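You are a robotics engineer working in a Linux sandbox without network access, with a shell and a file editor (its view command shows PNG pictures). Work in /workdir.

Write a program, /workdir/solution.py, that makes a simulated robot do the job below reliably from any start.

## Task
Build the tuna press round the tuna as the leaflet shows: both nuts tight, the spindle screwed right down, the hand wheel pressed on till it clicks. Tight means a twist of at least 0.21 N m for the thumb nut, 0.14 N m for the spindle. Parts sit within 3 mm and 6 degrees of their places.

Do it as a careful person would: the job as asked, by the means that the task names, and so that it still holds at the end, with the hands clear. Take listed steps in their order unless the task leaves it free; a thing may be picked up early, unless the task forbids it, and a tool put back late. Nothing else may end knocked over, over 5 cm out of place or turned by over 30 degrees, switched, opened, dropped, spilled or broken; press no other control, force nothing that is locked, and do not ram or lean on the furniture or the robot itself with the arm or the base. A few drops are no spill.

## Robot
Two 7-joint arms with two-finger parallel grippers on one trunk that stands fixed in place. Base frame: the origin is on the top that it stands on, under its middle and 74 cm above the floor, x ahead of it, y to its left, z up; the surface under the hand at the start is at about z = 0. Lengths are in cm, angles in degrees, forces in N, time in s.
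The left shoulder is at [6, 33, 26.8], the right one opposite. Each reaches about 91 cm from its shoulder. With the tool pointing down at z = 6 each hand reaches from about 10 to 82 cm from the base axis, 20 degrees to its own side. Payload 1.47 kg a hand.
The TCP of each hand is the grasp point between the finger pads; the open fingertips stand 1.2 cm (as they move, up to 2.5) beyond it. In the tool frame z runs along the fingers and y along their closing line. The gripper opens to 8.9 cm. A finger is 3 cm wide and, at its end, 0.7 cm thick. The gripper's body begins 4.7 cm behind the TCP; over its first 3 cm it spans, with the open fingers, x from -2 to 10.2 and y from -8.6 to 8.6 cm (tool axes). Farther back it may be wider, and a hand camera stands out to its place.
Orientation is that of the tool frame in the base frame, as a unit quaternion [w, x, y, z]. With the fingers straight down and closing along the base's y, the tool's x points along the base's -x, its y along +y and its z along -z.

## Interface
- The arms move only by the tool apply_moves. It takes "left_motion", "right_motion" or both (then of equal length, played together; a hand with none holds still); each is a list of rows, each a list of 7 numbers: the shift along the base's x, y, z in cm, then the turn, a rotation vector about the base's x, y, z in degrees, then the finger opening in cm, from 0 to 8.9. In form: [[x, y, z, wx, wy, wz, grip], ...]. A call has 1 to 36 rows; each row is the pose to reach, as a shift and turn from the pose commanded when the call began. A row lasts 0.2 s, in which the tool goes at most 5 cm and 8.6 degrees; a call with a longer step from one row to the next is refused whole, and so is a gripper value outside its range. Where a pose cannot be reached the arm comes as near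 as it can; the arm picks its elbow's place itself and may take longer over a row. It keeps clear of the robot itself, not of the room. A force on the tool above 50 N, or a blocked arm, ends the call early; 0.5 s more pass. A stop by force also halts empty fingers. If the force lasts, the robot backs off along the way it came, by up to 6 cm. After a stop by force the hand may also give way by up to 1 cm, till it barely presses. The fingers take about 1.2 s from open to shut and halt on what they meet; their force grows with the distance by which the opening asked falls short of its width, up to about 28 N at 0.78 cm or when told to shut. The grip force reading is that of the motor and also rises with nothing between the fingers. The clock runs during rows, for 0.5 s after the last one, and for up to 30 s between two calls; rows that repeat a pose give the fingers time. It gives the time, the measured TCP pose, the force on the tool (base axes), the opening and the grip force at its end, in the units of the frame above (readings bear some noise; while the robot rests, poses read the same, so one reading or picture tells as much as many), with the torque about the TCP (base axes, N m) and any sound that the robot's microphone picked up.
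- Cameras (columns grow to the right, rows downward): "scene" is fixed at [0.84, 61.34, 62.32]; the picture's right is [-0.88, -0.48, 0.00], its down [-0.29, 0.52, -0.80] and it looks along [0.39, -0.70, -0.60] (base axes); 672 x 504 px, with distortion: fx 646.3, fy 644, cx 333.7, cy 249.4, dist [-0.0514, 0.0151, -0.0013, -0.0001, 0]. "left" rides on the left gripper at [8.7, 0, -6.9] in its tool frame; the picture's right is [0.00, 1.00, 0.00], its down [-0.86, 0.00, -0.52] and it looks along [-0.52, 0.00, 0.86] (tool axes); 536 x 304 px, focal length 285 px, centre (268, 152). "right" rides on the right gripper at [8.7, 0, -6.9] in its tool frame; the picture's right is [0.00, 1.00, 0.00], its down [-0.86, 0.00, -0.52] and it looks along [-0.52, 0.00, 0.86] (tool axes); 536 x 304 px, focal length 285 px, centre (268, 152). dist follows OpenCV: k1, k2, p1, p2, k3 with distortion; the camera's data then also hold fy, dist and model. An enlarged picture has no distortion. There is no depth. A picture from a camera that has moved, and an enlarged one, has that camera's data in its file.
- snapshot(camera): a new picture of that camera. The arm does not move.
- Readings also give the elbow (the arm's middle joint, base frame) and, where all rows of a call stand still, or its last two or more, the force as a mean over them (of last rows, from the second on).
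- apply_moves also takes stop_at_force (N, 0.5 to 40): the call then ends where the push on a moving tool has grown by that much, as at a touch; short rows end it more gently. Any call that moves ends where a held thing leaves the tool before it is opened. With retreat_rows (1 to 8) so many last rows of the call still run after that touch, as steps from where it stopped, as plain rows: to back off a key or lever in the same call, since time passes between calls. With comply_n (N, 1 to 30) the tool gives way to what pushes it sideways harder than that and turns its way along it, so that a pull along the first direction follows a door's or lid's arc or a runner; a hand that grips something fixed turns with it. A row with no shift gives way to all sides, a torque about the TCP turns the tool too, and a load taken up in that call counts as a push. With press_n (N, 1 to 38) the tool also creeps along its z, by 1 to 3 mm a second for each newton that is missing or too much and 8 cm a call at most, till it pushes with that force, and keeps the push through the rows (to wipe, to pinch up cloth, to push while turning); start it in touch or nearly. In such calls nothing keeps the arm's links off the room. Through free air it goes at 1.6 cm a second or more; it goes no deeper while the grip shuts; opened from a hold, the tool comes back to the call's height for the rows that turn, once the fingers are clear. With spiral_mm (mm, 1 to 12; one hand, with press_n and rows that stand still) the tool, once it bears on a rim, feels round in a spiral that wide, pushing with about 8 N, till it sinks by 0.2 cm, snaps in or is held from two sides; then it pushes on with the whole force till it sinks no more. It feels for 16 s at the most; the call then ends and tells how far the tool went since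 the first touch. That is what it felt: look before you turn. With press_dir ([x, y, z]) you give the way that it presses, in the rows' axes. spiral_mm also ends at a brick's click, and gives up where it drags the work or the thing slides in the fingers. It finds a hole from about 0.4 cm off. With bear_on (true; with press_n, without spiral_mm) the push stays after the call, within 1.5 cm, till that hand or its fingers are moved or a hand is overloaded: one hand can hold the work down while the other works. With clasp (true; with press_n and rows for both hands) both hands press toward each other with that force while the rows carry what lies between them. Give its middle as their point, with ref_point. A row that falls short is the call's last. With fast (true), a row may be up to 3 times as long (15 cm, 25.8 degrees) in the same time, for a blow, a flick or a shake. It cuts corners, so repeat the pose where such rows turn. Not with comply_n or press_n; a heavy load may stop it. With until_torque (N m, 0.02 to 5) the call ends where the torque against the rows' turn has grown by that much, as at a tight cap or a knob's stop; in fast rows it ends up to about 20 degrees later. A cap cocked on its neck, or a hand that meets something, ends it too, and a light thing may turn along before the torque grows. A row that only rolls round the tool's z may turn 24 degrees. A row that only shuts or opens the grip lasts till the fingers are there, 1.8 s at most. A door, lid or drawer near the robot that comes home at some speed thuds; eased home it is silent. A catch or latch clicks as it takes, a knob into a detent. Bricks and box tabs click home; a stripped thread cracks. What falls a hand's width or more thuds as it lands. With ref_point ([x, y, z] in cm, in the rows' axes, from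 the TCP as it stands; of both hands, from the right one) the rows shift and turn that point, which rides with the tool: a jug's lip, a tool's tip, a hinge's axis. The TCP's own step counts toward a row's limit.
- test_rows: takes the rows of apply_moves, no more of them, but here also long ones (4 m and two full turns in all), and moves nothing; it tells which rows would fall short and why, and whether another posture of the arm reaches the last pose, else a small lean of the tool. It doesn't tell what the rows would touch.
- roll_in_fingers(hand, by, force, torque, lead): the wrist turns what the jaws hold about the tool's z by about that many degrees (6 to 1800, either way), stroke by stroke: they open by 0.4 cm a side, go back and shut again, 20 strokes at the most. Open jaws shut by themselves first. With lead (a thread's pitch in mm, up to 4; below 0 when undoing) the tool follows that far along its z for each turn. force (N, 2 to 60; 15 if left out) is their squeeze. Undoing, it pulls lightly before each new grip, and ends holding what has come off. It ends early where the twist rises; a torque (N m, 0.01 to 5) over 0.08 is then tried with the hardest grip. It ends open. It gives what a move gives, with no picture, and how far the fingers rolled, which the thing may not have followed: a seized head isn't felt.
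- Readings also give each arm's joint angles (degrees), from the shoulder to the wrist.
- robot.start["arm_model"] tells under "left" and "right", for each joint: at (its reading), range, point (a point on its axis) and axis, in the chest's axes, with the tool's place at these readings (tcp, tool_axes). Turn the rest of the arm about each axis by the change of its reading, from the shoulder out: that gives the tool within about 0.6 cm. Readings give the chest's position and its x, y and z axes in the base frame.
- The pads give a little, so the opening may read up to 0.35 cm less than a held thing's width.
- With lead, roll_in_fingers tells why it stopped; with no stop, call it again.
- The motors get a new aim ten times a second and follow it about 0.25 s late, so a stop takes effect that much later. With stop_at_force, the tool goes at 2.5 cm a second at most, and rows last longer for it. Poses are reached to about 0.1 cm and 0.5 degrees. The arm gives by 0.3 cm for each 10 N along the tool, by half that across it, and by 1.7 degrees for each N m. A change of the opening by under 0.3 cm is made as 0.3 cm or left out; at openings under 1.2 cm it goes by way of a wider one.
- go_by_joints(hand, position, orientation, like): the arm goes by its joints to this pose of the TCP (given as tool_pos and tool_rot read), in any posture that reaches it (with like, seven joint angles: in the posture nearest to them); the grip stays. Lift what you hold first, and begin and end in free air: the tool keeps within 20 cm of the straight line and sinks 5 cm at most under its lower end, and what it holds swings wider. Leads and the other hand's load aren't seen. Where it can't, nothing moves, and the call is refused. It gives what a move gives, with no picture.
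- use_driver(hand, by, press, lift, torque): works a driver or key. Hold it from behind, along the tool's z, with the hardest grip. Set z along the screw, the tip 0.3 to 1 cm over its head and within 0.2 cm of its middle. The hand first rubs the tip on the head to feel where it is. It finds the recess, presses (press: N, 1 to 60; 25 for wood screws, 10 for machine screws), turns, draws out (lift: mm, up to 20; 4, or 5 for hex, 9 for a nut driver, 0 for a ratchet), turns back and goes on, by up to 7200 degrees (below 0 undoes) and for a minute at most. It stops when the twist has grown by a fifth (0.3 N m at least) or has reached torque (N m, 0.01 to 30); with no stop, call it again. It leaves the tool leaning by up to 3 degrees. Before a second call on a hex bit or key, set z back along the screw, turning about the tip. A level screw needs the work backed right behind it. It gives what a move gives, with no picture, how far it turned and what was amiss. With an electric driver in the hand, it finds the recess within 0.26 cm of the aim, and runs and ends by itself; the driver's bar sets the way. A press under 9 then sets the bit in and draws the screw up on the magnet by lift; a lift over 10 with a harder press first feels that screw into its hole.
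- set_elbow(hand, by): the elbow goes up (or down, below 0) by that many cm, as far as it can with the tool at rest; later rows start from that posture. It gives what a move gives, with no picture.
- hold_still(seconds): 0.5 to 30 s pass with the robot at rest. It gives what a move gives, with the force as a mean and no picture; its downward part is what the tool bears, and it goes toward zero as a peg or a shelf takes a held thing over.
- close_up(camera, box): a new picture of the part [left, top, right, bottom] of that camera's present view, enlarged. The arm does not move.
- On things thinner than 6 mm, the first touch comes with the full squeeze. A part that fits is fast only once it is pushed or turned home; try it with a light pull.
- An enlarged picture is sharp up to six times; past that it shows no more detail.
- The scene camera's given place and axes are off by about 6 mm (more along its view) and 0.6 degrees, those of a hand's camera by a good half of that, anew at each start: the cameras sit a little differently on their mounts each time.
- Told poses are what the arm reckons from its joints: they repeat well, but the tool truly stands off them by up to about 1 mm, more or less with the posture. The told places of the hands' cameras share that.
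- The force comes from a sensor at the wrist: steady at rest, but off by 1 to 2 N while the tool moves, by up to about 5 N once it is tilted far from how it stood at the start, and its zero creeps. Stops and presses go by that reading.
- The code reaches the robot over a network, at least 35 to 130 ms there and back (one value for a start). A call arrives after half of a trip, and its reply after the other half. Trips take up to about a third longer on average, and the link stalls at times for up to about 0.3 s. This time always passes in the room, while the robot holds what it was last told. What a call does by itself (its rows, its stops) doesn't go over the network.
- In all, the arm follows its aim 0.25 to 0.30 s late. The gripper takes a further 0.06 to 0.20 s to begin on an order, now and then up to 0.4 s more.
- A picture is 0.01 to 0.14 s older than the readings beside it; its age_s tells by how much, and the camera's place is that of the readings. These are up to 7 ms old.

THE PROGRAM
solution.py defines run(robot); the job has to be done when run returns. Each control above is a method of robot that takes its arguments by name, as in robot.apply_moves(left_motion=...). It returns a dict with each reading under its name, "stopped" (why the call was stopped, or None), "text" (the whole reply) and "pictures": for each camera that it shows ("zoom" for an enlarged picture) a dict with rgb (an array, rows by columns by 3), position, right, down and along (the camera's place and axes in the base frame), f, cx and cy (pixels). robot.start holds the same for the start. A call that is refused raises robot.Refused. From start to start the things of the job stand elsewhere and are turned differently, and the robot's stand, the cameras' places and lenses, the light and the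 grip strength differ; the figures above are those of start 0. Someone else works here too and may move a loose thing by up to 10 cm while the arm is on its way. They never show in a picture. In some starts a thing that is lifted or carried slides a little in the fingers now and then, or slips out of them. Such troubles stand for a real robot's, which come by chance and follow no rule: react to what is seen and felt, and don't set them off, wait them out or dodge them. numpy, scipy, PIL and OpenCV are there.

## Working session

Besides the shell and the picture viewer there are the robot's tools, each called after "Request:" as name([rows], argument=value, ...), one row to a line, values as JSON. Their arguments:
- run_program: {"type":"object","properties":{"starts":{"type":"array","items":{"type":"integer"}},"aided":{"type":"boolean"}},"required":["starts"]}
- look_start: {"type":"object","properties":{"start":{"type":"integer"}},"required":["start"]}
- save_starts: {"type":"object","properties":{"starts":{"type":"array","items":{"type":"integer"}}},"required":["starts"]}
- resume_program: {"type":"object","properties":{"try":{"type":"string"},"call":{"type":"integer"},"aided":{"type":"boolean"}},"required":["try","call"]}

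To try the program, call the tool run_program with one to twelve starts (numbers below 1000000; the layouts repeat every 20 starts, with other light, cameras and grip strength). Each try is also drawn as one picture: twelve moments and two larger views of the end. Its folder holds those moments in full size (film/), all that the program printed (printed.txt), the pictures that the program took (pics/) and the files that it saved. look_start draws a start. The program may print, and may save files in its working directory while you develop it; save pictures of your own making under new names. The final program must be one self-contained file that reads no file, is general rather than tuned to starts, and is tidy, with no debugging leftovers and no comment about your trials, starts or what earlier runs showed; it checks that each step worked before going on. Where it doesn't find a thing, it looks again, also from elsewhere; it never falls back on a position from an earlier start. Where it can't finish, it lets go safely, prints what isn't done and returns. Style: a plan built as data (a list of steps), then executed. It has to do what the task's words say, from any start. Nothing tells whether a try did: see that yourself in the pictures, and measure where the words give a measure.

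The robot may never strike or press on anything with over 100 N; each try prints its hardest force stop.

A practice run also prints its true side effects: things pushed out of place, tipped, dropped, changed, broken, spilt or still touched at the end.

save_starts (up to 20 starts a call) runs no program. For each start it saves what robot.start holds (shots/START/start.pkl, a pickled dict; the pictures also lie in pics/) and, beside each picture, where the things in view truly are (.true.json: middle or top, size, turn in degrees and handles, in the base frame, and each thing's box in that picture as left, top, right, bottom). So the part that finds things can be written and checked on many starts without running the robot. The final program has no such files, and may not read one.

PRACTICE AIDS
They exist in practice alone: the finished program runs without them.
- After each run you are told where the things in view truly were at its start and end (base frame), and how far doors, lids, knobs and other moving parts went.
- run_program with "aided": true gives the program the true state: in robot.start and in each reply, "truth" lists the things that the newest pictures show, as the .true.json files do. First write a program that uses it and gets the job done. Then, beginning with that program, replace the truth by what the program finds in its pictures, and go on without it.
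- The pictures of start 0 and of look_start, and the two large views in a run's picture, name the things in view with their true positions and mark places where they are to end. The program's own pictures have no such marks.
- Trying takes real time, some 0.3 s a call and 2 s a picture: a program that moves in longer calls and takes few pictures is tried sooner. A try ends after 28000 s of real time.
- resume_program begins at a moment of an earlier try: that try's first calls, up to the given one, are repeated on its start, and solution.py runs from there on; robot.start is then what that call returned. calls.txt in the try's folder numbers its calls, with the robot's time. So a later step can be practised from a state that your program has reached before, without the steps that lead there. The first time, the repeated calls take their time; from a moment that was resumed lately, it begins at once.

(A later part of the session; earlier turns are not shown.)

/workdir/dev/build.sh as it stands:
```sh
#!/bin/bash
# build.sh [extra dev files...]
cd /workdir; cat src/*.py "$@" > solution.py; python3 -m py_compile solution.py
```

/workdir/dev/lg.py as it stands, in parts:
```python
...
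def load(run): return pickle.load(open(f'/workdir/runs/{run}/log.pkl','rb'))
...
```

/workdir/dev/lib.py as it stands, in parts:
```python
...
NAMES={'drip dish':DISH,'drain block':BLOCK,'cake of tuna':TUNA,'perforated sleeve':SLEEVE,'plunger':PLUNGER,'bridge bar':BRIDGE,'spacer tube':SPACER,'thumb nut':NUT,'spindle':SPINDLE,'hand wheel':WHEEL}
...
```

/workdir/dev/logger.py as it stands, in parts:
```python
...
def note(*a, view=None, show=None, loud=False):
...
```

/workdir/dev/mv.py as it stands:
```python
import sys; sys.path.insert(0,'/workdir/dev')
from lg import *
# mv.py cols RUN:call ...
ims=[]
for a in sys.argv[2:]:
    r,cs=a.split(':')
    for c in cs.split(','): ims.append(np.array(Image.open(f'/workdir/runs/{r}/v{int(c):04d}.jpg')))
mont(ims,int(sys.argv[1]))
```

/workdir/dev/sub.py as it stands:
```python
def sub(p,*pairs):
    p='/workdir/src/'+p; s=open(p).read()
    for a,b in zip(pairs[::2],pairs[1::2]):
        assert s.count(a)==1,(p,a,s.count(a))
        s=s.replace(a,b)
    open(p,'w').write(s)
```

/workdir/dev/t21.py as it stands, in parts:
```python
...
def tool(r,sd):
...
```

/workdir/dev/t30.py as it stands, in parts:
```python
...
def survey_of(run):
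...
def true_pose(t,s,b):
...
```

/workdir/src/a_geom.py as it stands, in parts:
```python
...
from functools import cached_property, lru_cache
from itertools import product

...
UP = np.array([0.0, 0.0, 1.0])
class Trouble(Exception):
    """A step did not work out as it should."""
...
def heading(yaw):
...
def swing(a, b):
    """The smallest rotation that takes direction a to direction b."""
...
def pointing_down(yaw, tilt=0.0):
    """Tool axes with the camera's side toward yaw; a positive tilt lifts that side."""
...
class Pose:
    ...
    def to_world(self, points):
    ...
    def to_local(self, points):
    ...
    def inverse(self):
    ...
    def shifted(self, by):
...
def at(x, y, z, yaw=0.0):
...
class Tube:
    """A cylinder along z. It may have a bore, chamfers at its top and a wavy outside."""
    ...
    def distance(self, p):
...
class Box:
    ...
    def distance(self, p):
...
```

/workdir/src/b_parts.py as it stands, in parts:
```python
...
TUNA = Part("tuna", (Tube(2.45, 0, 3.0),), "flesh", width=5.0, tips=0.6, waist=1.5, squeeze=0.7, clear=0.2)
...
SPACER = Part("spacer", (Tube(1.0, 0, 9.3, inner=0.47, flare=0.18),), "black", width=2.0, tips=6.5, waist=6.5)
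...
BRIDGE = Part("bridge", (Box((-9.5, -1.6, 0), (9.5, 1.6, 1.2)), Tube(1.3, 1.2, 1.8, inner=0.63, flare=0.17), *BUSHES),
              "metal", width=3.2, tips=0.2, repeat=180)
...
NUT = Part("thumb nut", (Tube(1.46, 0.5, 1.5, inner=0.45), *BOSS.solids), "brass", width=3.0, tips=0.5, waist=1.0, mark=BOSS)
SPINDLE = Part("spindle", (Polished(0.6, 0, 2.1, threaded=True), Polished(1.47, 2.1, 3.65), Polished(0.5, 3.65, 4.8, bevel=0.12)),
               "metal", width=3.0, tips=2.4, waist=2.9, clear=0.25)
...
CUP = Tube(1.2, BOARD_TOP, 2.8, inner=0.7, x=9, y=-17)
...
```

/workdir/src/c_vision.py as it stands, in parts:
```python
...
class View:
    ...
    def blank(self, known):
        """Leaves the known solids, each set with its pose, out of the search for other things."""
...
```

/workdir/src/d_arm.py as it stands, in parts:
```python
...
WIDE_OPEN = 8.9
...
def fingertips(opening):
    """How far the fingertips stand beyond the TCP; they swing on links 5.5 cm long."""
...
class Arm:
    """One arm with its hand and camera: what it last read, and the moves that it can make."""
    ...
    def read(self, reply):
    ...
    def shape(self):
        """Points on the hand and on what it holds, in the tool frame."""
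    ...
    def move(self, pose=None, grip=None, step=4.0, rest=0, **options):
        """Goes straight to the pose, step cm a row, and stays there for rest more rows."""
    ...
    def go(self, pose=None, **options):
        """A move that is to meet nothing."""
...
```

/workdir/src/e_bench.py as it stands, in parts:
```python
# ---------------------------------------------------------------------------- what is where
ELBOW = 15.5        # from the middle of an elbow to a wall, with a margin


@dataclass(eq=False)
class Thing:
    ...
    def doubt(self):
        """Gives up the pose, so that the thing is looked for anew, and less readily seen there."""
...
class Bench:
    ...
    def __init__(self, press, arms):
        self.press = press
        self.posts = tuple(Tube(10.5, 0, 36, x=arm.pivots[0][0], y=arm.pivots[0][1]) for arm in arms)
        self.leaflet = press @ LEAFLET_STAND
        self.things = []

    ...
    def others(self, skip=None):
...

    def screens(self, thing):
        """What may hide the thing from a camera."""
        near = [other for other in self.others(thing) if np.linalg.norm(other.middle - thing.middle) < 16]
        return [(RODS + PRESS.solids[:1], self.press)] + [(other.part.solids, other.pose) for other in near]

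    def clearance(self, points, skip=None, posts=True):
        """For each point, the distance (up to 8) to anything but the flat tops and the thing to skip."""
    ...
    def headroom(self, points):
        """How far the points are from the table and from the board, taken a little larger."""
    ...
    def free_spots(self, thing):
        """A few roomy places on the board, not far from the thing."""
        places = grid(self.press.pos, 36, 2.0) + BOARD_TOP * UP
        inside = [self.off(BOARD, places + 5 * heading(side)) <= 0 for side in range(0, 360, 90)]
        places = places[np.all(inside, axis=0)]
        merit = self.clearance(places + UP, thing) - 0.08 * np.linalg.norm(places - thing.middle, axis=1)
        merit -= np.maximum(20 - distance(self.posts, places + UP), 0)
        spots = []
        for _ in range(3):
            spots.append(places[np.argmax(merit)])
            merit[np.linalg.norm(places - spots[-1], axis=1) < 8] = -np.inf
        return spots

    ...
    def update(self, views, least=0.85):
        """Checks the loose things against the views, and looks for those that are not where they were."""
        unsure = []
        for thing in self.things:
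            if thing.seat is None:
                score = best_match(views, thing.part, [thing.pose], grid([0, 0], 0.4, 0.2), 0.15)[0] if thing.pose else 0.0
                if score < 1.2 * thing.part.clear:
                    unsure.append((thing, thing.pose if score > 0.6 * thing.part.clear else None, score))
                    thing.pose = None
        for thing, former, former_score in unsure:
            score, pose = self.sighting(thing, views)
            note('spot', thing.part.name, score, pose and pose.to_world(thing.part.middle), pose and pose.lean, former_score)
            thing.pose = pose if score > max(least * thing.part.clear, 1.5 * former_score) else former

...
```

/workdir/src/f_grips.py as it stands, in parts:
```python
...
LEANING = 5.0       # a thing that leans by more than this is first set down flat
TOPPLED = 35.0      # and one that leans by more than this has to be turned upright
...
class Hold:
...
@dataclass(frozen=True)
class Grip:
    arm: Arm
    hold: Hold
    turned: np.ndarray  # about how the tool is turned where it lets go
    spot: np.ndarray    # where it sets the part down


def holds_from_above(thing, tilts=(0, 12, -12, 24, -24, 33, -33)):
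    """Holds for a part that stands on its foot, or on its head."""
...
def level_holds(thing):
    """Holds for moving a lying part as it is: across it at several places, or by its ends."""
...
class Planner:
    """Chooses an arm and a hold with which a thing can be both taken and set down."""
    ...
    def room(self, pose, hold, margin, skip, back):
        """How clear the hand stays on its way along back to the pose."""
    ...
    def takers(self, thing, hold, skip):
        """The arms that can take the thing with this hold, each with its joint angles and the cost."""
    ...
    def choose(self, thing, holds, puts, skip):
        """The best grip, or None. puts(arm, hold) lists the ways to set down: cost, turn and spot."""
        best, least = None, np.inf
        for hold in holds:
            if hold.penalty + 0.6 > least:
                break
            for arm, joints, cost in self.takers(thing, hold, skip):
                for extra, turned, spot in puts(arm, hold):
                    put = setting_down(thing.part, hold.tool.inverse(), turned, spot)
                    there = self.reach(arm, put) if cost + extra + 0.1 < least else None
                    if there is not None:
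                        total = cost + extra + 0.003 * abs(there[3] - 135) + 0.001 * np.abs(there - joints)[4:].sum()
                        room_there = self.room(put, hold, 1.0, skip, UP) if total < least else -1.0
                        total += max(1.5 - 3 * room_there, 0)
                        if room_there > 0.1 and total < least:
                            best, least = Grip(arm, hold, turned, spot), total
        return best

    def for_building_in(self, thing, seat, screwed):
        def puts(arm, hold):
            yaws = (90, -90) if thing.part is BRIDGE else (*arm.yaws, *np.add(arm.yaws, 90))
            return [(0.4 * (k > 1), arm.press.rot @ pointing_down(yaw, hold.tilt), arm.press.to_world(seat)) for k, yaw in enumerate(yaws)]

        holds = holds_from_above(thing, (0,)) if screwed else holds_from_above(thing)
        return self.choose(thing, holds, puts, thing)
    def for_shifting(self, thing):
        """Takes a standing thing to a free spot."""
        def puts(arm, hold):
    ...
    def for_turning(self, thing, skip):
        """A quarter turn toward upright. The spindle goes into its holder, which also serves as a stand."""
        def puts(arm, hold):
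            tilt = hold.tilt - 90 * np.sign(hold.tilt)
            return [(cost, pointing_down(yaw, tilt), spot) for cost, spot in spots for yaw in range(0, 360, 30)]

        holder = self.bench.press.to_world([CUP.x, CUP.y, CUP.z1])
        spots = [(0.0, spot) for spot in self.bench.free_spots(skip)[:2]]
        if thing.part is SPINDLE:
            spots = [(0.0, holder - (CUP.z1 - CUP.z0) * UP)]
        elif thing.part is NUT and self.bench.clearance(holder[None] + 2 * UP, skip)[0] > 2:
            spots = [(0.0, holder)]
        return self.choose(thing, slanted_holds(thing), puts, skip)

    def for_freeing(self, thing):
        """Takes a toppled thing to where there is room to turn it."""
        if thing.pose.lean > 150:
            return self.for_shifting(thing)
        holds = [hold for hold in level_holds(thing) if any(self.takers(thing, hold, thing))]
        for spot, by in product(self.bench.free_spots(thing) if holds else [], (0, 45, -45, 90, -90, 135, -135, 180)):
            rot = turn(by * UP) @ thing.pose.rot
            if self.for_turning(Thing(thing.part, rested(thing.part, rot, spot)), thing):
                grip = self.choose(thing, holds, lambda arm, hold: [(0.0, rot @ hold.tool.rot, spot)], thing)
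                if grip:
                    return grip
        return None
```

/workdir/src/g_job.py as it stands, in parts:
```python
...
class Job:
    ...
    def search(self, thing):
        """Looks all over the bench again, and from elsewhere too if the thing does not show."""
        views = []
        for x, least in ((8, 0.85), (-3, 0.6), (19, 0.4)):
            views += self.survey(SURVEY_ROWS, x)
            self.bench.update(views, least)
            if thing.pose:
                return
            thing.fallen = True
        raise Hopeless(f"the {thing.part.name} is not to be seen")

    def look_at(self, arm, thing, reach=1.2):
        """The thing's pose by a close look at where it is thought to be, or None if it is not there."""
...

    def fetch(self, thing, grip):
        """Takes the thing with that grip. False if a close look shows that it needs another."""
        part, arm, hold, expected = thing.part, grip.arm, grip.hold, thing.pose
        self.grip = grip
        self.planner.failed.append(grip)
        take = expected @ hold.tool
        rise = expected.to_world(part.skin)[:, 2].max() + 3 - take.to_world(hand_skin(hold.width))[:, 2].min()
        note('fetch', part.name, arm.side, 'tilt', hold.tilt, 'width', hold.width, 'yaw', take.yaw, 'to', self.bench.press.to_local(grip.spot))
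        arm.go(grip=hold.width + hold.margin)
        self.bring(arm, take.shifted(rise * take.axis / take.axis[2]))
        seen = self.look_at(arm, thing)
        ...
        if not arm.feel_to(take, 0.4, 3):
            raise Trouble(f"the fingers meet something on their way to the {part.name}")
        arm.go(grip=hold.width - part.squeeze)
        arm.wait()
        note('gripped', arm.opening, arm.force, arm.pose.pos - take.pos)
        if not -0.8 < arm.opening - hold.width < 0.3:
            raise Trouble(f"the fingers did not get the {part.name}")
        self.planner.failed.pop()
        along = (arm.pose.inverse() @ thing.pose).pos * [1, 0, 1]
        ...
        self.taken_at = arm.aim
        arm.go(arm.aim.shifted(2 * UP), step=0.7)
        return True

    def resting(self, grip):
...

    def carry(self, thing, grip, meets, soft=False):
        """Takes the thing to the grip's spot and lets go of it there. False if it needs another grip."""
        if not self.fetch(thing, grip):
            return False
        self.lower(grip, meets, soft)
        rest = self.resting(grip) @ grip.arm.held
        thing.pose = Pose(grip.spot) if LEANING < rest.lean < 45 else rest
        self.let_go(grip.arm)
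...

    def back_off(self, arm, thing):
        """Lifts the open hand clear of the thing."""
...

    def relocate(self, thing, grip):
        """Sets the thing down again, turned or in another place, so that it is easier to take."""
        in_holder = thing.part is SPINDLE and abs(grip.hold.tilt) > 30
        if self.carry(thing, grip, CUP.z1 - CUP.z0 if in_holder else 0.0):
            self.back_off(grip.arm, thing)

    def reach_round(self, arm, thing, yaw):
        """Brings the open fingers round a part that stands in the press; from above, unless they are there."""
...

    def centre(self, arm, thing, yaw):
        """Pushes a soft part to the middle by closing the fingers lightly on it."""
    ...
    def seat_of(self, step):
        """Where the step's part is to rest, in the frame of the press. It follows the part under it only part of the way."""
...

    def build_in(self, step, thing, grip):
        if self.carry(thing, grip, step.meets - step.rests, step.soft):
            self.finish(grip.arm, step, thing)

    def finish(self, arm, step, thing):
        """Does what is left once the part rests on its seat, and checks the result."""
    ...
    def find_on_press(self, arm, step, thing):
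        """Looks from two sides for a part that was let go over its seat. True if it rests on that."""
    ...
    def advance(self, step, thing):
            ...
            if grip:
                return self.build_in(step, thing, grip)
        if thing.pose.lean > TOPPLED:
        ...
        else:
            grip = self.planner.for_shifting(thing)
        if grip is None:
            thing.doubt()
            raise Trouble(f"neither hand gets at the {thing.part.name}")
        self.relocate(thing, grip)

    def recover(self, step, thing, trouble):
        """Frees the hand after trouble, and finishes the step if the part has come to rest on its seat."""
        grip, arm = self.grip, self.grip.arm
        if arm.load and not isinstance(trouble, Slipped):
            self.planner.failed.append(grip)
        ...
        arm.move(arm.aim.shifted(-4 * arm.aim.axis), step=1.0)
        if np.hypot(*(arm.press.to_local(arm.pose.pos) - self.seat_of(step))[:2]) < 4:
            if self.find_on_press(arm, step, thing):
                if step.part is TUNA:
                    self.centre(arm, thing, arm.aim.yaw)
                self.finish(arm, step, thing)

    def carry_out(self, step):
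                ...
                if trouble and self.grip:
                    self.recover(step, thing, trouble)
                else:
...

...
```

View /workdir/runs/022_start68/film.png

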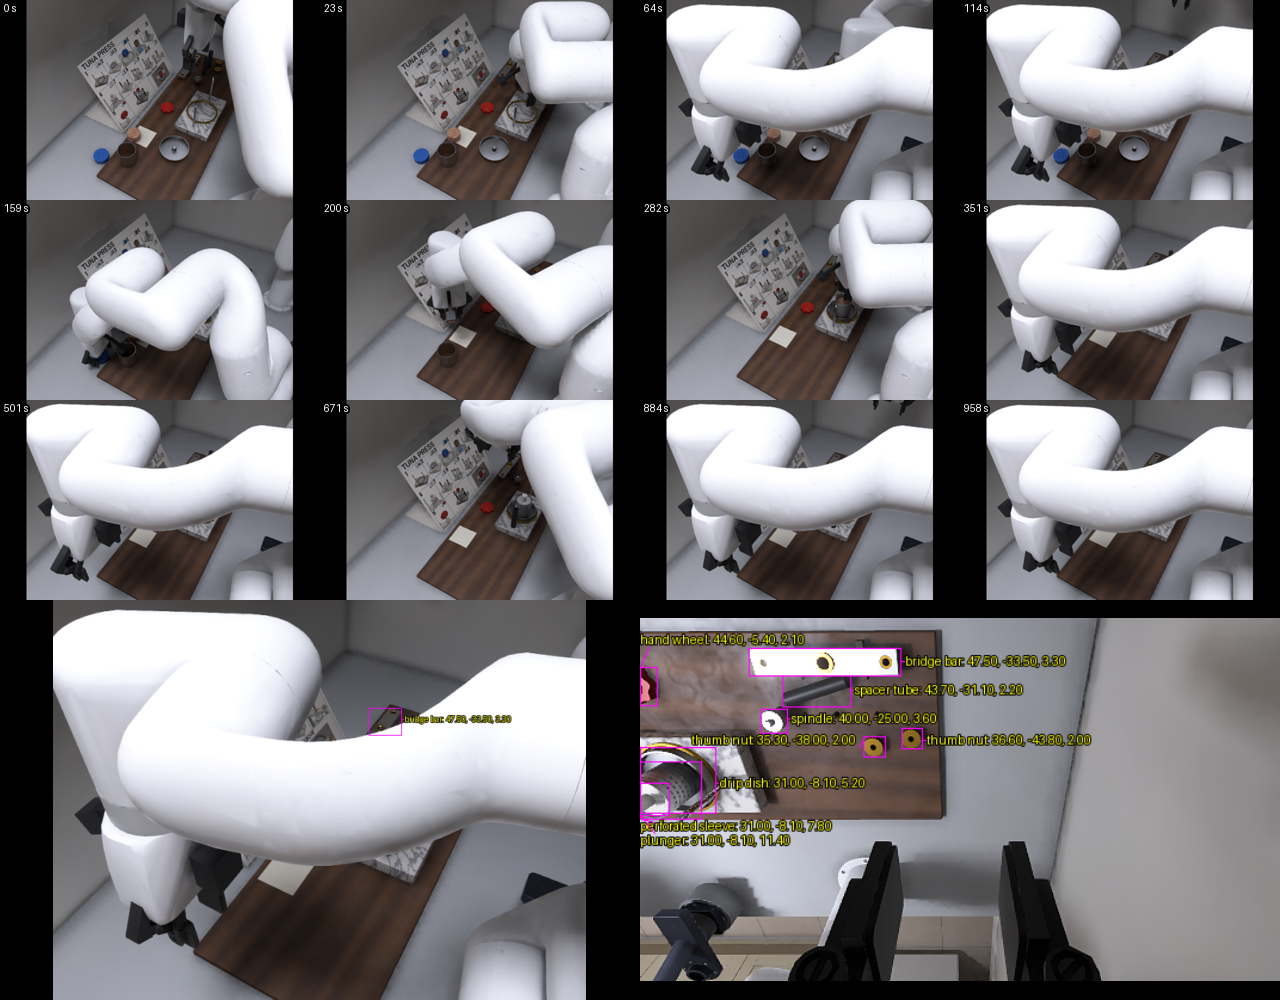

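```bash
cd /workdir/dev && cat > t40.py <<'E'
from lg import *
import sys
l=load(sys.argv[1]); name=sys.argv[2]; seen=set(); k=0
for i,(n,kw,r) in enumerate(l):
    for t in r.get('truth') or []:
        if name in t['name'] and i>=int(sys.argv[3]) and n=='close_up':
            s=(tuple(float(round(v)) for v in t['centre']),round(t.get('tilt')/10))
            if s not in seen and k<20: print(i,t['name'],t['centre'],t['tilt']); k+=1
            seen.add(s)
E
cat > e1.py <<'E'
from sub import sub
sub('e_bench.py',
'''        self.posts = tuple(Tube(10.5, 0, 36, x=arm.pivots[0][0], y=arm.pivots[0][1]) for arm in arms)
''','''        self.posts = (TRUNK, *(Tube(10.5, 0, 36, x=arm.pivots[0][0], y=arm.pivots[0][1]) for arm in arms))
''',
'''ELBOW = 15.5        # from the middle of an elbow to a wall, with a margin
''','''
ELBOW = 15.5        # from the middle of an elbow to a wall, with a margin
TRUNK = Tube(7.0, 0, 60)
''',
'''        unsure = []
        for thing in self.things:
''','''        unsure = []
        for view in views:
            view.blank([])
        for thing in self.things:
''',
'''    def screens(self, thing):''','''    def neighbours(self, thing):
        """The loose things that are close to the thing, the closest first."""
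        skin = thing.pose.to_world(thing.part.skin)
        gaps = {other: distance(other.part.solids, other.pose.to_local(skin)).min() for other in self.others(thing) if not other.seat}
        return sorted((other for other in gaps if gaps[other] < 4), key=gaps.get)

    def screens(self, thing):''')
sub('f_grips.py',
'''class Grip:
    arm: Arm
''','''class Grip:
    thing: Thing
    arm: Arm
''',
'Grip(arm, hold, turned, spot)','Grip(thing, arm, hold, turned, spot)',
'''        def puts(arm, hold):
            return [(0.0, pointing_down(yaw, hold.tilt), spot) for spot in spots for yaw in (0, 90, -90)]

        spots = self.bench.free_spots(thing)
''','''        def puts(arm, hold):
            return [(0.0, self.bench.press.rot @ pointing_down(yaw, hold.tilt), spot) for spot in spots for yaw in yaws]

        spots, yaws = self.bench.free_spots(thing), (90, -90) if thing.part is BRIDGE else (0, 90, -90)
''',
'''        spots = [(0.0, spot) for spot in self.bench.free_spots(skip)[:2]]
''','''        spots = [(1.5 * (thing.part is NUT), spot) for spot in self.bench.free_spots(skip)[:2]]
''',
'''            spots = [(0.0, holder)]
''','''            spots.insert(0, (0.0, holder))
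''',
'''        if thing.pose.lean > 150:
            return self.for_shifting(thing)
        holds = [hold for hold in level_holds(thing) if any(self.takers(thing, hold, thing))]
''','''        holds = holds_from_above(thing) if thing.pose.lean > 150 else level_holds(thing)
        holds = [hold for hold in holds if any(self.takers(thing, hold, thing))]
''',
'''                if grip:
                    return grip
        return None
''','''                if grip:
                    return grip
        return None

    def for_making_room(self, thing):
        """Takes a standing neighbour of the thing out of the way."""
        grips = (self.for_shifting(other) for other in self.bench.neighbours(thing) if other.pose.lean < TOPPLED)
        return next(filter(None, grips), None)
''')
sub('g_job.py',
'((8, 0.85), (-3, 0.6), (19, 0.4))','((8, 1.5), (19, 1.3), (-3, 0.4))',
'''    def fetch(self, thing, grip):
        """Takes the thing with that grip. False if a close look shows that it needs another."""
        part, arm, hold, expected = thing.part, grip.arm, grip.hold, thing.pose
''','''    def fetch(self, grip):
        """Takes the grip's thing. False if a close look shows that it needs another grip."""
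        thing, arm, hold = grip.thing, grip.arm, grip.hold
        part, expected = thing.part, thing.pose
''',
'''    def carry(self, thing, grip, meets, soft=False):
        """Takes the thing to the grip's spot and lets go of it there. False if it needs another grip."""
        if not self.fetch(thing, grip):
''','''    def carry(self, grip, meets, soft=False):
        """Takes the grip's thing to its spot and lets go of it there. False if it needs another grip."""
        if not self.fetch(grip):
''',
'''        thing.pose = Pose(grip.spot) if LEANING''','''        grip.thing.pose = Pose(grip.spot) if LEANING''',
'''    def relocate(self, thing, grip):
        """Sets the thing down again, turned or in another place, so that it is easier to take."""
        in_holder = thing.part is SPINDLE and abs(grip.hold.tilt) > 30
        if self.carry(thing, grip, CUP.z1 - CUP.z0 if in_holder else 0.0):
            self.back_off(grip.arm, thing)
''','''    def relocate(self, grip):
        """Sets the grip's thing down again, turned or in another place."""
        in_holder = self.bench.clearance(grip.spot[None] + UP, grip.thing)[0] < CUP.outer
        if self.carry(grip, CUP.z1 - CUP.z0 if in_holder and grip.thing.part is SPINDLE else 0.0):
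            self.back_off(grip.arm, grip.thing)
''',
'''    def build_in(self, step, thing, grip):
        if self.carry(thing, grip, step.meets - step.rests, step.soft):
            self.finish(grip.arm, step, thing)
''','''    def build_in(self, step, grip):
        if self.carry(grip, step.meets - step.rests, step.soft):
            self.finish(grip.arm, step, grip.thing)
''',
'return self.build_in(step, thing, grip)','return self.build_in(step, grip)',
'''        if grip is None:
            thing.doubt()
            raise Trouble(f"neither hand gets at the {thing.part.name}")
        self.relocate(thing, grip)
''','''        grip = grip or self.planner.for_making_room(thing)
        if grip is None:
            thing.doubt()
            raise Trouble(f"neither hand gets at the {thing.part.name}")
        self.relocate(grip)
''',
'''    def recover(self, step, thing, trouble):
        """Frees the hand after trouble, and finishes the step if the part has come to rest on its seat."""
        grip, arm = self.grip, self.grip.arm
''','''    def recover(self, step, trouble):
        """Frees the hand after trouble, and finishes the step if the part has come to rest on its seat."""
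        grip, arm, thing = self.grip, self.grip.arm, self.grip.thing
''',
'''        if np.hypot(*(arm.press.to_local(arm.pose.pos) - self.seat_of(step))[:2]) < 4:
            if self.find_on_press(arm, step, thing):
                if step.part is TUNA:
                    self.centre(arm, thing, arm.aim.yaw)
                self.finish(arm, step, thing)
''','''        over_seat = np.hypot(*(arm.press.to_local(arm.pose.pos) - self.seat_of(step))[:2]) < 4
        if thing.part is step.part and over_seat and self.find_on_press(arm, step, thing):
            if step.part is TUNA:
                self.centre(arm, thing, arm.aim.yaw)
            self.finish(arm, step, thing)
''',
'self.recover(step, thing, trouble)','self.recover(step, trouble)')
E
python3 e1.py; cat t37.py; cat lib.py
```

```text
# planner on fallen parts
from t16 import *
rng=np.random.default_rng(1); res={}
for s in map(int,sys.argv[1:]):
    b,vs,T,_=scene(s); b.place_leaflet(vs); true_things(b,T,s)
    class Rb: start=pickle.load(open('survey.pkl','rb'))[s]['start']
    arms=[Arm(Rb,'left'),Arm(Rb,'right')]
    for a in arms: a.press=b.press
    pl=Planner(b,arms)
    for part,y,z in ORDER:
        th=[t for t in b.things if t.part is part and t.seat is None][0]; home=th.middle
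        for lean in ([part.side] if part.waist else [])+([180] if part.mark else []):
            while True:
                spot=home*[1,1,0]+rng.normal(size=3)*[5,5,0]; spot[2]=b.ground(spot[None])[0]
                th.pose=rested(part,turn(lean*heading(rng.uniform(0,360))),spot); pts=th.pose.to_world(part.skin)
                if b.clearance(pts,th).min()>0 and distance((TABLE,BOARD),b.press.to_local(pts)).min()>-.05: break
            o=""; t0=time.time()
            try:
                for k in range(5):
                    if th.pose.lean<=45: break
                    g=pl.for_turning(th,th); o+='T' if g else 'F'; g=g or pl.for_freeing(th)
                    th.pose=setting_down(part,g.hold.tool.inverse(),g.turned,g.spot)@g.hold.tool.inverse()
                else: o+='!loop'
            except AttributeError: o+=f'!{b.press.to_local(spot)[:2].round()}'
            res.setdefault((part.name,lean),[]).append(o+(f"({time.time()-t0:.0f}s)" if time.time()-t0>8 else ""))
        th.seat=at(0,y,z,90); th.pose=b.press@th.seat
for k,v in res.items(): print(k,*v)
import sys; sys.path.insert(0,'/workdir/dev')
import glob as _g
def note(*a,**k): pass
for _f in sorted(_g.glob('/workdir/src/*.py')): exec(compile(open(_f).read(),_f,'exec'))
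from lg import *
np.set_printoptions(suppress=True,linewidth=200,precision=2)
NAMES={'drip dish':DISH,'drain block':BLOCK,'cake of tuna':TUNA,'perforated sleeve':SLEEVE,'plunger':PLUNGER,'bridge bar':BRIDGE,'spacer tube':SPACER,'thumb nut':NUT,'spindle':SPINDLE,'hand wheel':WHEEL}
def draw(view,items,scale=1,screens=()):
    im=cv2.resize(np.clip(view.image,0,255).astype(np.uint8),None,fx=scale,fy=scale,interpolation=cv2.INTER_CUBIC)
    for part,pose in items:
        p,t,w=view.outline(part,pose)
        for (u,v),k in zip((view.project(pose.to_world(p))+.5)*scale-.5,w):
            if abs(u)<5000 and abs(v)<5000: cv2.circle(im,(int(round(u)),int(round(v))),1,(0,255,0) if k>=.9 else (255,0,255),-1)
    return im
def all_truth(l):
    T=[]
    for _,_,r in l:
        for t in r.get('truth') or []:
            if not any(u['name']==t['name'] and np.linalg.norm(np.subtract(u['centre'],t['centre']))<1 for u in T): T.append(t)
    return T
def scene(s,_D={}):
    if not _D: _D.update(pickle.load(open('/workdir/dev/survey.pkl','rb')))
    d=_D[s]
    class Rb: start=d['start']
    mk=lambda p:View(p,d['mount'][p['side']],d['tint'][p['side']])
    return Bench(at(*d['C'],0),[Arm(Rb,'left'),Arm(Rb,'right')]),[mk(p) for p in d['survey']],d['T'],[mk(p) for p in d['spindle']]
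```

```bash
cd /workdir/dev && cat > e1.py <<'E'
from sub import sub
sub('g_job.py',
'''        in_holder = self.bench.clearance(grip.spot[None] + UP, grip.thing)[0] < CUP.outer
        if self.carry(grip, CUP.z1 - CUP.z0 if in_holder and grip.thing.part is SPINDLE else 0.0):
''','''        in_holder = grip.thing.part is SPINDLE and abs(grip.hold.tilt) > 30
        if self.carry(grip, CUP.z1 - CUP.z0 if in_holder else 0.0):
''')
sub('f_grips.py',
'''        grips = (self.for_shifting(other) for other in self.bench.neighbours(thing) if other.pose.lean < TOPPLED)
        return next(filter(None, grips), None)
''','''        standing = [other for other in self.bench.neighbours(thing) if other.pose.lean < TOPPLED and other.part is not SPINDLE]
        return next(filter(None, map(self.for_shifting, standing)), None)
''')
sub('e_bench.py',
'''        merit = self.clearance(places + UP, thing) - 0.08 * np.linalg.norm(places - thing.middle, axis=1)
''','''        along = np.outer((-8, 0, 8) if thing.part is BRIDGE else (0,), self.press.rot[:, 1])
        merit = np.min([self.clearance(places + UP + shift, thing) for shift in along], axis=0)
        merit -= 0.08 * np.linalg.norm(places - thing.middle, axis=1)
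''')
E
python3 e1.py
cat > replayer.py <<'E'


# dev only: feeds the recorded replies of an earlier try up to the call at which it is resumed
def _replaying(robot):
    import pickle, glob
    t = robot.start['time_s']
    for name, n in REPLAYS:
        old = pickle.load(open(f'/workdir/runs/{name}/log.pkl', 'rb'))
        if abs(old[n][2].get('time_s', -1) - t) < 15 and np.allclose(old[n][2]['left_tool_pos'], robot.start['left_tool_pos'], atol=.3) and np.allclose(old[n][2]['right_tool_pos'], robot.start['right_tool_pos'], atol=.3): break
    else: raise RuntimeError(f'no replay for {t}')
    class R:
        Refused = robot.Refused; start = old[0][2]; k = 0
        def __getattr__(s, name):
            def call(**kw):
                if R.k < n:
                    nm, okw, r = old[R.k + 1]
                    same = nm == name and all(np.allclose(kw[a], okw[a], atol=.3) for a in kw if not isinstance(kw[a], str) and np.shape(kw[a]) == np.shape(okw.get(a)))
                    if not same:
                        note('REPLAY differs', R.k + 1, nm, name, loud=True)
                        if name == 'go_by_joints': raise robot.Refused('replay')
                        raise RuntimeError('replay')
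                    R.k += 1
                    return r
                return getattr(robot, name)(**kw)
            return call
    return R()
_run2 = run
def run(robot): _run2(_replaying(robot))
E
cd /workdir; grep -n 'refus' runs/022_start65/calls.txt | head -3; grep -c refused runs/022_start65/dbg.txt runs/022_start68/dbg.txt runs/022_start73/dbg.txt;  grep refused runs/022_start68/dbg.txt | head -2;  sed -n '237,240p' runs/022_start73/calls.txt; sed -n '250,254p' runs/022_start68/calls.txt; cd dev; (OMP_NUM_THREADS=1 timeout 500 python3 t37.py 0 1 2 3 4 5 6 7 > /tmp/a.txt 2>&1 & OMP_NUM_THREADS=1 timeout 500 python3 t37.py 10 11 12 13 14 15 16 17 > /tmp/b.txt 2>&1; wait; cat /tmp/a.txt /tmp/b.txt)
```

```text
runs/022_start65/dbg.txt:0
runs/022_start68/dbg.txt:27
runs/022_start73/dbg.txt:12
 495 refused it found no way there; nothing moved [-13.00 -32.00 -0.00 125.00 -0.00 88.00 -13.00] [99.00 -14.00 0.00 146.00 0.00 49.00 21.00]
 496 refused it found no way there; nothing moved [44.00 -23.00 -1.00 135.00 -0.00 68.00 4.00] [99.00 -14.00 0.00 146.00 0.00 49.00 21.00]
237 362.4 s apply_moves
238 363.9 s apply_moves
239 366.3 s apply_moves
240 367.6 s apply_moves
250 405.8 s go_by_joints
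251 406.6 s apply_moves
252 408.1 s apply_moves
253 408.9 s apply_moves
254 410.4 s apply_moves
('drain block', 90.0) T FT FT T FT FT T T
('drain block', 180) TFT TFT TT TT TFT TFT TFT TT
('tuna', 90.0) T FT FT FT T T T FT
('sleeve', 90.0) T T T T FT T T T
('plunger', 123) T FT FT FT T T F![ 12. -20.] T
('spacer', 90.0) FT FT FT T FT FT FT T FT FT FT T T FT FT T
('thumb nut', 90.0) FT T FT FT T FT FT T T T T FT T T FT F![  8. -41.]
('thumb nut', 180) TT TT TFT TFT TT TT TT TT TT TT TT TT TFT TFT TFT TT
('spindle', 90.0) FT FT T FT T FT T T
('hand wheel', 90.0) FT(14s) FT(12s) FT(8s) T FT FT T T
('hand wheel', 180) TT TFT(12s) TT TT TFT(9s) TT TFT(12s) TT
```

```bash
cd /workdir && cat /tmp/b.txt | head -3; echo "REPLAYS = [('022_start65', 320), ('022_start68', 252), ('022_start73', 237)]" > dev/rp.py && dev/build.sh dev/logger.py dev/dropper.py dev/rp.py dev/replayer.py && echo ok
```

```text
('drain block', 90.0) T FT FT T FT FT T T
('drain block', 180) TFT TFT TT TT TFT TFT TFT TT
('tuna', 90.0) T FT FT FT T T T FT
ok
```

Request:
resume_program(try="022_start68", call=252, aided=true)

```text
start 68: the program ran to its end; ended at 1931 s after 639 calls; force stops 0; side effects: none; picture: runs/023_start68/film.png
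truly, at the start (base frame, cm): drip dish middle [33.2, 10.9, 2.2], turned -88.0 degrees; drain block middle [54.1, 25.2, 1.1], turned -28.0 degrees; cake of tuna middle [48.5, 13.0, 2.7], turned 90.0 degrees; perforated sleeve middle [45.0, 22.0, 4.4], turned -90.0 degrees; bridge bar middle [47.5, -33.5, 3.3], turned -90.0 degrees; spacer tube middle [40.0, -33.0, 5.9], turned -90.0 degrees; spacer tube middle [40.0, -39.0, 5.9], turned -90.0 degrees; thumb nut middle [35.3, -38.0, 2.0], turned -118.0 degrees; thumb nut middle [36.6, -43.8, 2.0], turned -73.0 degrees; spindle middle [40.0, -25.0, 3.6], turned -90.0 degrees; hand wheel middle [44.6, -5.4, 2.1], turned -25.0 degrees; press plinth middle [31.0, -8.0, 8.5], turned -90.0 degrees; press parts board middle [36.0, -8.0, 1.4], turned -90.0 degrees; tuna press leaflet middle [63.0, -8.0, 13.3], turned -90.0 degrees
truly, at the end (base frame, cm): drip dish middle [31.0, -8.1, 5.2], turned -66.0 degrees; drain block middle [31.0, -8.1, 5.7], turned 9.0 degrees; cake of tuna middle [31.0, -8.1, 8.2], turned 9.0 degrees; perforated sleeve middle [31.0, -8.1, 7.8], turned -157.0 degrees; plunger middle [31.0, -8.1, 11.4], turned -125.0 degrees; bridge bar middle [47.5, -33.5, 3.3], turned -90.0 degrees; spacer tube middle [43.7, -31.1, 2.2], turned -164.0 degrees; spacer tube middle [40.0, -39.0, 5.9], turned -90.0 degrees; thumb nut middle [35.3, -38.0, 2.0], turned -118.0 degrees; thumb nut middle [36.6, -43.8, 2.0], turned -73.0 degrees; spindle middle [40.0, -25.0, 3.6], turned -90.0 degrees; hand wheel middle [44.6, -5.4, 2.1], turned -25.0 degrees
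 187 TROUBLE DROP plunger
 252 TROUBLE DROP spacer
 302 TROUBLE neither hand gets at the spacer
 371 TROUBLE neither hand gets at the spacer
 440 TROUBLE neither hand gets at the spacer
 509 TROUBLE neither hand gets at the spacer
 583 TROUBLE neither hand gets at the spacer
 659 TROUBLE the spacer is not where it was
 737 TROUBLE neither hand gets at the spacer
 808 TROUBLE neither hand gets at the spacer
 887 TROUBLE the fingers did not get the spacer
Stopped because the spacer could not be built in (out of attempts). Not built in: spacer, spacer, bridge, thumb nut, thumb nut, spindle, hand wheel
real s 2433 calls 892
```

```bash
cd /workdir/dev && cat > e1.py <<'E'
from sub import sub
import re
def cut(f,a,b):
    p='/workdir/src/'+f; s=open(p).read(); i=s.index(a); j=s.index(b,i) if b else len(s); open(p,'w').write(s[:i]+s[j:])
cut('e_bench.py','    def neighbours(self','    def screens(self')
cut('f_grips.py','\n    def for_making_room',None)
sub('e_bench.py',
'''        along = np.outer((-8, 0, 8) if thing.part is BRIDGE else (0,), self.press.rot[:, 1])
        merit = np.min([self.clearance(places + UP + shift, thing) for shift in along], axis=0)
        merit -= 0.08 * np.linalg.norm(places - thing.middle, axis=1)
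''','''        along = np.outer((-8, 0, 8) if thing.part is BRIDGE else (0,), self.press.rot[:, 1])
        merit = np.min([self.clearance(places + UP + shift, thing) for shift in along], axis=0)
        merit -= 0.08 * np.linalg.norm(places - thing.middle, axis=1)
''')
open('/workdir/src/f_grips.py','a').write('''
    def for_dragging(self, thing):
        """Closed fingers on the top of a thing that lies too tightly to be taken, and the freest way out."""
        def freedom(way):
            rooms = [self.bench.clearance(skin + share * way, thing).min() for share in (0.2, 0.4, 0.6, 0.8, 1.0)]
            return sum(rooms) + 10 * min(*rooms, self.bench.headroom(skin + way + 0.3 * UP), 0)

        part, pose = thing.part, thing.pose
        skin = pose.to_world(part.skin)
        top = skin[skin[:, 2] > skin[:, 2].max() - 0.1].mean(0)
        tools = [Pose(top + (fingertips(0) + 0.3) * UP, pointing_down(yaw)) for yaw in range(0, 360, 15)]
        way = max((6 * heading(yaw) for yaw in range(0, 360, 15)), key=freedom)
        spot = (pose.to_world(part.waist * UP) + way) * [1, 1, 0] + skin[:, 2].min() * UP
        holds = [Hold(pose.inverse() @ tool, 0.0, 0.0) for tool in tools]
        return self.choose(thing, holds, lambda arm, hold: [(0.0, pose.rot @ hold.tool.rot, spot)], thing)
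''')
sub('f_grips.py','room_there = self.room(put, hold, 1.0, skip, UP)','room_there = self.room(put, hold, min(hold.margin, 1.0), skip, UP)')
sub('g_job.py',
'''    def fetch(self, grip):
        """Takes the grip's thing. False if a close look shows that it needs another grip."""
''','''    def approach(self, grip):
        """Brings the fingers to the grip's thing. False if a close look shows that it needs another grip."""
''',
'''            raise Trouble(f"the fingers meet something on their way to the {part.name}")
        arm.go(grip=hold.width - part.squeeze)
''','''            raise Trouble(f"the fingers meet something on their way to the {part.name}")
        return True

    def pick_up(self, grip):
        thing, arm, hold, part = grip.thing, grip.arm, grip.hold, grip.thing.part
        arm.go(grip=hold.width - part.squeeze)
''',
"        note('gripped', arm.opening, arm.force, arm.pose.pos - take.pos)","        note('gripped', arm.opening, arm.force, arm.pose.pos - arm.aim.pos)",
'''        arm.go(arm.aim.shifted(2 * UP), step=0.7)
        return True
''','''        arm.go(arm.aim.shifted(2 * UP), step=0.7)
''',
'''        if not self.fetch(grip):
            return False
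''','''        if not self.approach(grip):
            return False
        self.pick_up(grip)
''',
'''    def reach_round(self''','''    def drag(self, grip):
        """Draws the grip's thing to its spot, pressing lightly on its top, and looks where it has gone."""
        thing, arm = grip.thing, grip.arm
        if self.approach(grip):
            way = (grip.spot - thing.pose.to_world(thing.part.waist * UP)) * [1, 1, 0]
            arm.move(arm.aim.shifted(-0.8 * UP), step=0.08, stop_at_force=3)
            note('drag', way, arm.force, arm.stopped)
            arm.move(arm.aim.shifted(way), step=0.4, press_n=4, stop_at_force=10)
            note('dragged', arm.pose.pos, arm.force, arm.stopped)
            arm.aim = arm.pose
            arm.move(arm.aim.shifted(9 * UP), step=1.0)
            arm.go(grip=WIDE_OPEN)
            thing.pose = thing.pose.shifted(0.6 * way)
            thing.pose = self.look_at(arm, thing, 3.0)

    def reach_round(self''',
'''            grip = self.planner.for_shifting(thing)
        grip = grip or self.planner.for_making_room(thing)
        if grip is None:
            thing.doubt()
            raise Trouble(f"neither hand gets at the {thing.part.name}")
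        self.relocate(grip)
''','''            grip = self.planner.for_shifting(thing)
        if grip:
            return self.relocate(grip)
        grip = thing.pose.lean > TOPPLED and self.planner.for_dragging(thing)
        if grip:
            return self.drag(grip)
        thing.doubt()
        raise Trouble(f"neither hand gets at the {thing.part.name}")
''',
'''        over_seat = np.hypot(*(arm.press.to_local(arm.pose.pos) - self.seat_of(step))[:2]) < 4
        if thing.part is step.part and over_seat and self.find_on_press(arm, step, thing):
''','''        over_seat = np.hypot(*(arm.press.to_local(arm.pose.pos) - self.seat_of(step))[:2]) < 4
        if over_seat and self.find_on_press(arm, step, thing):
''')
E
python3 e1.py; awk '$1>=252 && $1<=305' ../runs/023_start68/dbg.txt | cut -c1-150
cat > t41.py <<'E'
from t30 import *
import time
b,vs,T,l=survey_of('022_start68')
class Rb: start=l[0][2]
arms=[Arm(Rb,'left'),Arm(Rb,'right')]
for a in arms: a.press=b.press
b.things=[Thing(NAMES[t['name']],true_pose(t,68,b)) for t in T if t['name'] in ('bridge bar','spindle','thumb nut','hand wheel')]
b.things.append(Thing(SPACER,at(40,-39,1.2)))
rot=swing(UP,heading(106)); th=Thing(SPACER,Pose(np.array([43.7,-31.1,2.2])-rot@SPACER.middle,rot)); b.things.append(th)
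pl=Planner(b,arms); t=time.time()
print(pl.for_turning(th,th),pl.for_freeing(th),time.time()-t)
g=pl.for_dragging(th); print(g and (g.arm.side,(th.pose@g.hold.tool).pos,(th.pose@g.hold.tool).yaw,g.spot-th.pose.to_world(6.5*UP)),time.time()-t)
E
python3 t41.py
```

```text
 252   !! apply_moves ['heard: thud']
 252 TROUBLE DROP spacer
 279 spot spacer 0.38 [43.55 -30.97 2.20] 90.00 0.00
 302 spot spacer 0.39 [43.55 -30.97 2.20] 90.00 0.00
 302 TROUBLE neither hand gets at the spacer
None None 0.4989187717437744
('right', array([ 43.68, -31.1 ,   5.9 ]), np.float64(90.0), array([-5.8 , -1.55, -1.  ])) 1.3177342414855957
```

```bash
cd /workdir/dev && cat > e1.py <<'E'
from sub import sub
sub('f_grips.py',
'''        def freedom(way):
            rooms = [self.bench.clearance(skin + share * way, thing).min() for share in (0.2, 0.4, 0.6, 0.8, 1.0)]
            return sum(rooms) + 10 * min(*rooms, self.bench.headroom(skin + way + 0.3 * UP), 0)

''','''        def room(way):
            return self.bench.clearance(skin + way, thing).min() if self.bench.headroom(skin + way + 0.3 * UP) > 0 else -1.0

''',
'''        way = max((6 * heading(yaw) for yaw in range(0, 360, 15)), key=freedom)
''','''        rays = [[far * heading(yaw) for far in np.arange(0.5, 8.1, 0.5)] for yaw in range(0, 360, 10)]
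        ways = [way for ray in rays for way in takewhile(lambda way: room(way) > -0.2, ray)]
        way = max(ways, key=lambda way: room(way) + 0.1 * np.linalg.norm(way), default=0 * UP)
''')
sub('a_geom.py','import product','import product, takewhile')
E
python3 e1.py; python3 t41.py
```

```text
None None 0.45108556747436523
('right', array([ 43.68, -31.1 ,   5.9 ]), np.float64(90.0), array([-1.15, -0.96, -1.  ])) 1.4619557857513428
```

```bash
cd /workdir/dev && cat >> t41.py <<'E'
th.pose=th.pose.shifted((g.spot-th.pose.to_world(6.5*UP))*[1,1,0])
print(bool(pl.for_turning(th,th)),bool(pl.for_freeing(th)),time.time()-t)
g=pl.for_dragging(th); print(g and (g.arm.side,(th.pose@g.hold.tool).pos,(th.pose@g.hold.tool).yaw,g.spot-th.pose.to_world(6.5*UP)),time.time()-t)
E
python3 t41.py; cd ..; dev/build.sh dev/logger.py dev/dropper.py dev/rp.py dev/replayer.py
```

```text
None None 0.48779773712158203
('right', array([ 43.68, -31.1 ,   5.9 ]), np.float64(90.0), array([-1.15, -0.96, -1.  ])) 1.5206472873687744
True True 2.9102883338928223
None 4.279734134674072
```

Request:
resume_program(try="022_start68", call=252, aided=true)

```text
start 68: the program ran to its end; ended at 2468 s after 772 calls; force stops 0; side effects: none; picture: runs/024_start68/film.png
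truly, at the start (base frame, cm): drip dish middle [33.2, 10.9, 2.2], turned -88.0 degrees; drain block middle [54.1, 25.2, 1.1], turned -28.0 degrees; cake of tuna middle [48.5, 13.0, 2.7], turned 90.0 degrees; perforated sleeve middle [45.0, 22.0, 4.4], turned -90.0 degrees; bridge bar middle [47.5, -33.5, 3.3], turned -90.0 degrees; spacer tube middle [40.0, -33.0, 5.9], turned -90.0 degrees; spacer tube middle [40.0, -39.0, 5.9], turned -90.0 degrees; thumb nut middle [35.3, -38.0, 2.0], turned -118.0 degrees; thumb nut middle [36.6, -43.8, 2.0], turned -73.0 degrees; spindle middle [40.0, -25.0, 3.6], turned -90.0 degrees; hand wheel middle [44.6, -5.4, 2.1], turned -25.0 degrees; press plinth middle [31.0, -8.0, 8.5], turned -90.0 degrees; press parts board middle [36.0, -8.0, 1.4], turned -90.0 degrees; tuna press leaflet middle [63.0, -8.0, 13.3], turned -90.0 degrees
truly, at the end (base frame, cm): drip dish middle [31.0, -8.1, 5.2], turned -66.0 degrees; perforated sleeve middle [31.0, -8.1, 7.8], turned -157.0 degrees; plunger middle [31.0, -8.1, 11.4], turned -125.0 degrees; bridge bar middle [31.0, -7.9, 14.4], turned -90.0 degrees; spacer tube middle [31.0, 0.0, 8.8], turned -122.0 degrees; spacer tube middle [31.0, -16.0, 8.9], turned -68.0 degrees; thumb nut middle [31.0, 0.0, 15.4], turned 55.0 degrees; thumb nut middle [30.6, -38.6, 2.0], turned -69.0 degrees; spindle middle [40.0, -25.0, 3.6], turned -90.0 degrees; hand wheel middle [45.0, -5.3, 2.1], turned -25.0 degrees
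 187 TROUBLE DROP plunger
 252 TROUBLE DROP spacer
 460 TROUBLE DROP thumb nut
 558 TROUBLE the thumb nut does not come tight
 586 TROUBLE the thumb nut is not in its place
 609 TROUBLE the thumb nut is not in its place
 632 TROUBLE the thumb nut is not in its place
 655 TROUBLE the thumb nut is not in its place
 678 TROUBLE the thumb nut is not in its place
 701 TROUBLE the thumb nut is not in its place
 724 TROUBLE the thumb nut is not in its place
 747 TROUBLE the thumb nut is not in its place
 770 TROUBLE the thumb nut is not in its place
 793 TROUBLE the thumb nut is not in its place
 816 TROUBLE the thumb nut is not in its place
 839 TROUBLE the thumb nut is not in its place
 862 TROUBLE the thumb nut is not in its place
 885 TROUBLE the thumb nut is not in its place
 908 TROUBLE the thumb nut is not in its place
 931 TROUBLE the thumb nut is not in its place
 954 TROUBLE the thumb nut is not in its place
 977 TROUBLE the thumb nut is not in its place
1000 TROUBLE the thumb nut is not in its place
1023 TROUBLE the thumb nut is not in its place
Stopped because the thumb nut could not be built in (the thumb nut is not in its place). Not built in: thumb nut, thumb nut, spindle, hand wheel
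real s 4104 calls 1025
```

```bash
cd /workdir; awk '$1>=300 && $1<=612' runs/024_start68/dbg.txt | grep -v '  lower\|  over\|spot' | cut -c1-210; cd dev; python3 t40.py 024_start68 'thumb' 455;  python3 mv.py 3 024_start68:$(ls ../runs/024_start68/v*.jpg | sed 's/.*v0*//; s/.jpg//' | awk '$1>470 && $1<590' | head -9 | paste -sd,)
```

```text
 325 fetch spacer right tilt 0.00 width 0.00 yaw 90.00 to [11.83 -25.76 1.20]
 330 look spacer 0.32 [43.71 -30.94 2.20] 90.00 -73.26
 333 drag [-1.27 -0.98 -0.00] [-0.20 -0.20 0.20] stopped in row 8 (righ
 334 dragged [42.58 -31.86 5.53] [0.70 0.90 4.20] 
 338 look spacer 0.57 [42.54 -31.96 2.20] 90.00 -73.53
 338 fetch spacer right tilt 0 width 2.00 yaw -73.53 to [13.97 -8.05 1.20]
 344 look spacer 0.50 [42.53 -32.08 2.20] 90.00 -73.52
 348 gripped 1.99 [-0.10 -0.20 0.50] [-0.03 0.03 0.06]
 357   push [0.04 0.03 0.92] [0.20 -0.10 2.80] [0.10 -0.07 0.02]
 359 fetch spacer right tilt 50 width 2.00 yaw 106.47 to [13.97 -8.05 1.20]
 365 look spacer 0.62 [44.40 -13.92 2.20] 90.00 -72.98
 369 gripped 1.99 [-0.10 -0.50 -0.40] [0.01 0.03 0.02]
 379 fetch spacer right tilt 0 width 2.00 yaw 34.50 to [-0.06 8.03 4.20]
 383 look spacer 0.73 [45.04 -15.98 5.85] 0.00 12.00
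 387 gripped 1.92 [0.00 0.10 -0.10] [0.04 0.01 -0.03]
 393 in hand spacer 0.58 0.57 [0.00 0.00 -0.02]
 402 look spacer 0.67 [30.88 0.11 8.85] 0.00 112.59
 402 SEAT spacer [-0.08 8.05 4.20]
 402 fetch spacer right tilt 0 width 2.00 yaw 112.70 to [-0.09 -7.97 4.20]
 406 look spacer 0.67 [40.00 -38.92 5.85] 0.00 90.20
 410 gripped 1.99 [0.30 0.10 -0.30] [0.03 -0.01 -0.03]
 416 in hand spacer 0.60 0.61 [0.00 0.00 -0.02]
 425 look spacer 0.60 [31.04 -15.96 8.85] 0.00 112.59
 425 SEAT spacer [0.05 -8.02 4.20]
 425 fetch bridge right tilt 0 width 3.20 yaw 90.20 to [-0.07 0.03 13.50]
 430 look bridge 0.75 [47.52 -33.35 3.30] 0.00 90.04
 434 gripped 3.19 [0.20 -0.50 0.10] [-0.01 -0.02 0.01]
 440 in hand bridge 0.45 0.46 [0.00 0.00 -0.02]
 447 look bridge 0.61 [30.99 -7.94 14.40] 0.00 89.82
 447 SEAT bridge [0.01 0.00 13.50]
 447 fetch thumb nut right tilt 0 width 3.00 yaw 127.70 to [-0.06 8.03 15.45]
 452 mark 0.13
 452 look thumb nut 0.70 [35.28 -37.89 1.95] 0.00 90.20
 456 gripped 2.95 [-0.10 -0.10 0.10] [-0.03 0.00 0.02]
 459 DROP thumb nut -9.61
 460   !! apply_moves ['heard: thud']
 460 TROUBLE DROP thumb nut
 532 fetch thumb nut right tilt 0 width 3.00 yaw 37.70 to [-0.06 8.03 15.45]
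 537 mark 0.15
 537 look thumb nut 0.30 [38.49 -38.76 1.95] 0.00 90.20
 541 gripped 3.00 [1.00 -1.60 0.20] [0.04 -0.06 -0.01]
 547 in hand thumb nut 0.22 0.08 [0.00 0.00 -0.26]
 553   roll 0.16 the grip shut on nothing ['fingers rolled: 240.0', 'strokes: 2']
 554   roll 0.17 None ['fingers rolled: 720.0', 'strokes: 5']
 555   roll 0.16 None ['fingers rolled: 720.0', 'strokes: 5']
 556   roll 0.15 None ['fingers rolled: 720.0', 'strokes: 5']
 557   roll 0.17 None ['fingers rolled: 720.0', 'strokes: 5']
 558   roll 0.16 None ['fingers rolled: 720.0', 'strokes: 5']
 558 TROUBLE the thumb nut does not come tight
 567 on press thumb nut 0.45 [-0.15 0.15 -0.75]
 571   roll 0.07 None ['fingers rolled: 720.0', 'strokes: 5']
 572   roll -0.01 None ['fingers rolled: 662.0', 'strokes: 5']
 573   roll -0.04 None ['fingers rolled: 720.0', 'strokes: 6']
 574   roll -0.14 None ['fingers rolled: 720.0', 'strokes: 6']
 575   roll 0.19 None ['fingers rolled: 720.0', 'strokes: 6']
 576   roll 0.22 the twist at the wrist rose to the torque asked for ['fingers rolled: 106.0', 'strokes: 3']
 580 mark 0.76
 580 look thumb nut 0.53 [30.98 0.05 15.45] 180.00 -90.00
 583 mark 0.70
 583 look thumb nut 0.67 [30.97 0.12 15.45] 180.00 -90.00
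 586 mark 0.72
 586 look thumb nut 0.66 [30.98 0.07 15.45] 180.00 -90.00
 586 TROUBLE the thumb nut is not in its place
 595 on press thumb nut 0.46 [-0.15 0.15 -0.75]
 599   roll 0.04 the twist at the wrist rose to the torque asked for ['fingers rolled: 2.0', 'strokes: 2']
 603 mark 0.73
 603 look thumb nut 0.68 [31.00 0.07 15.45] 180.00 -90.00
 606 mark 0.69
 606 look thumb nut 0.67 [30.96 0.09 15.45] 180.00 -90.00
 609 mark 0.71
 609 look thumb nut 0.66 [31.01 0.08 15.45] 180.00 -90.00
 609 TROUBLE the thumb nut is not in its place
483 thumb nut [38.5, -38.7, 2.7] 139
483 thumb nut [36.6, -43.8, 2.0] 0
547 thumb nut [30.9, -0.1, 19.8] 141
564 thumb nut [31.0, 0.0, 15.5] 180
580 thumb nut [31.0, 0.0, 15.4] 180
```

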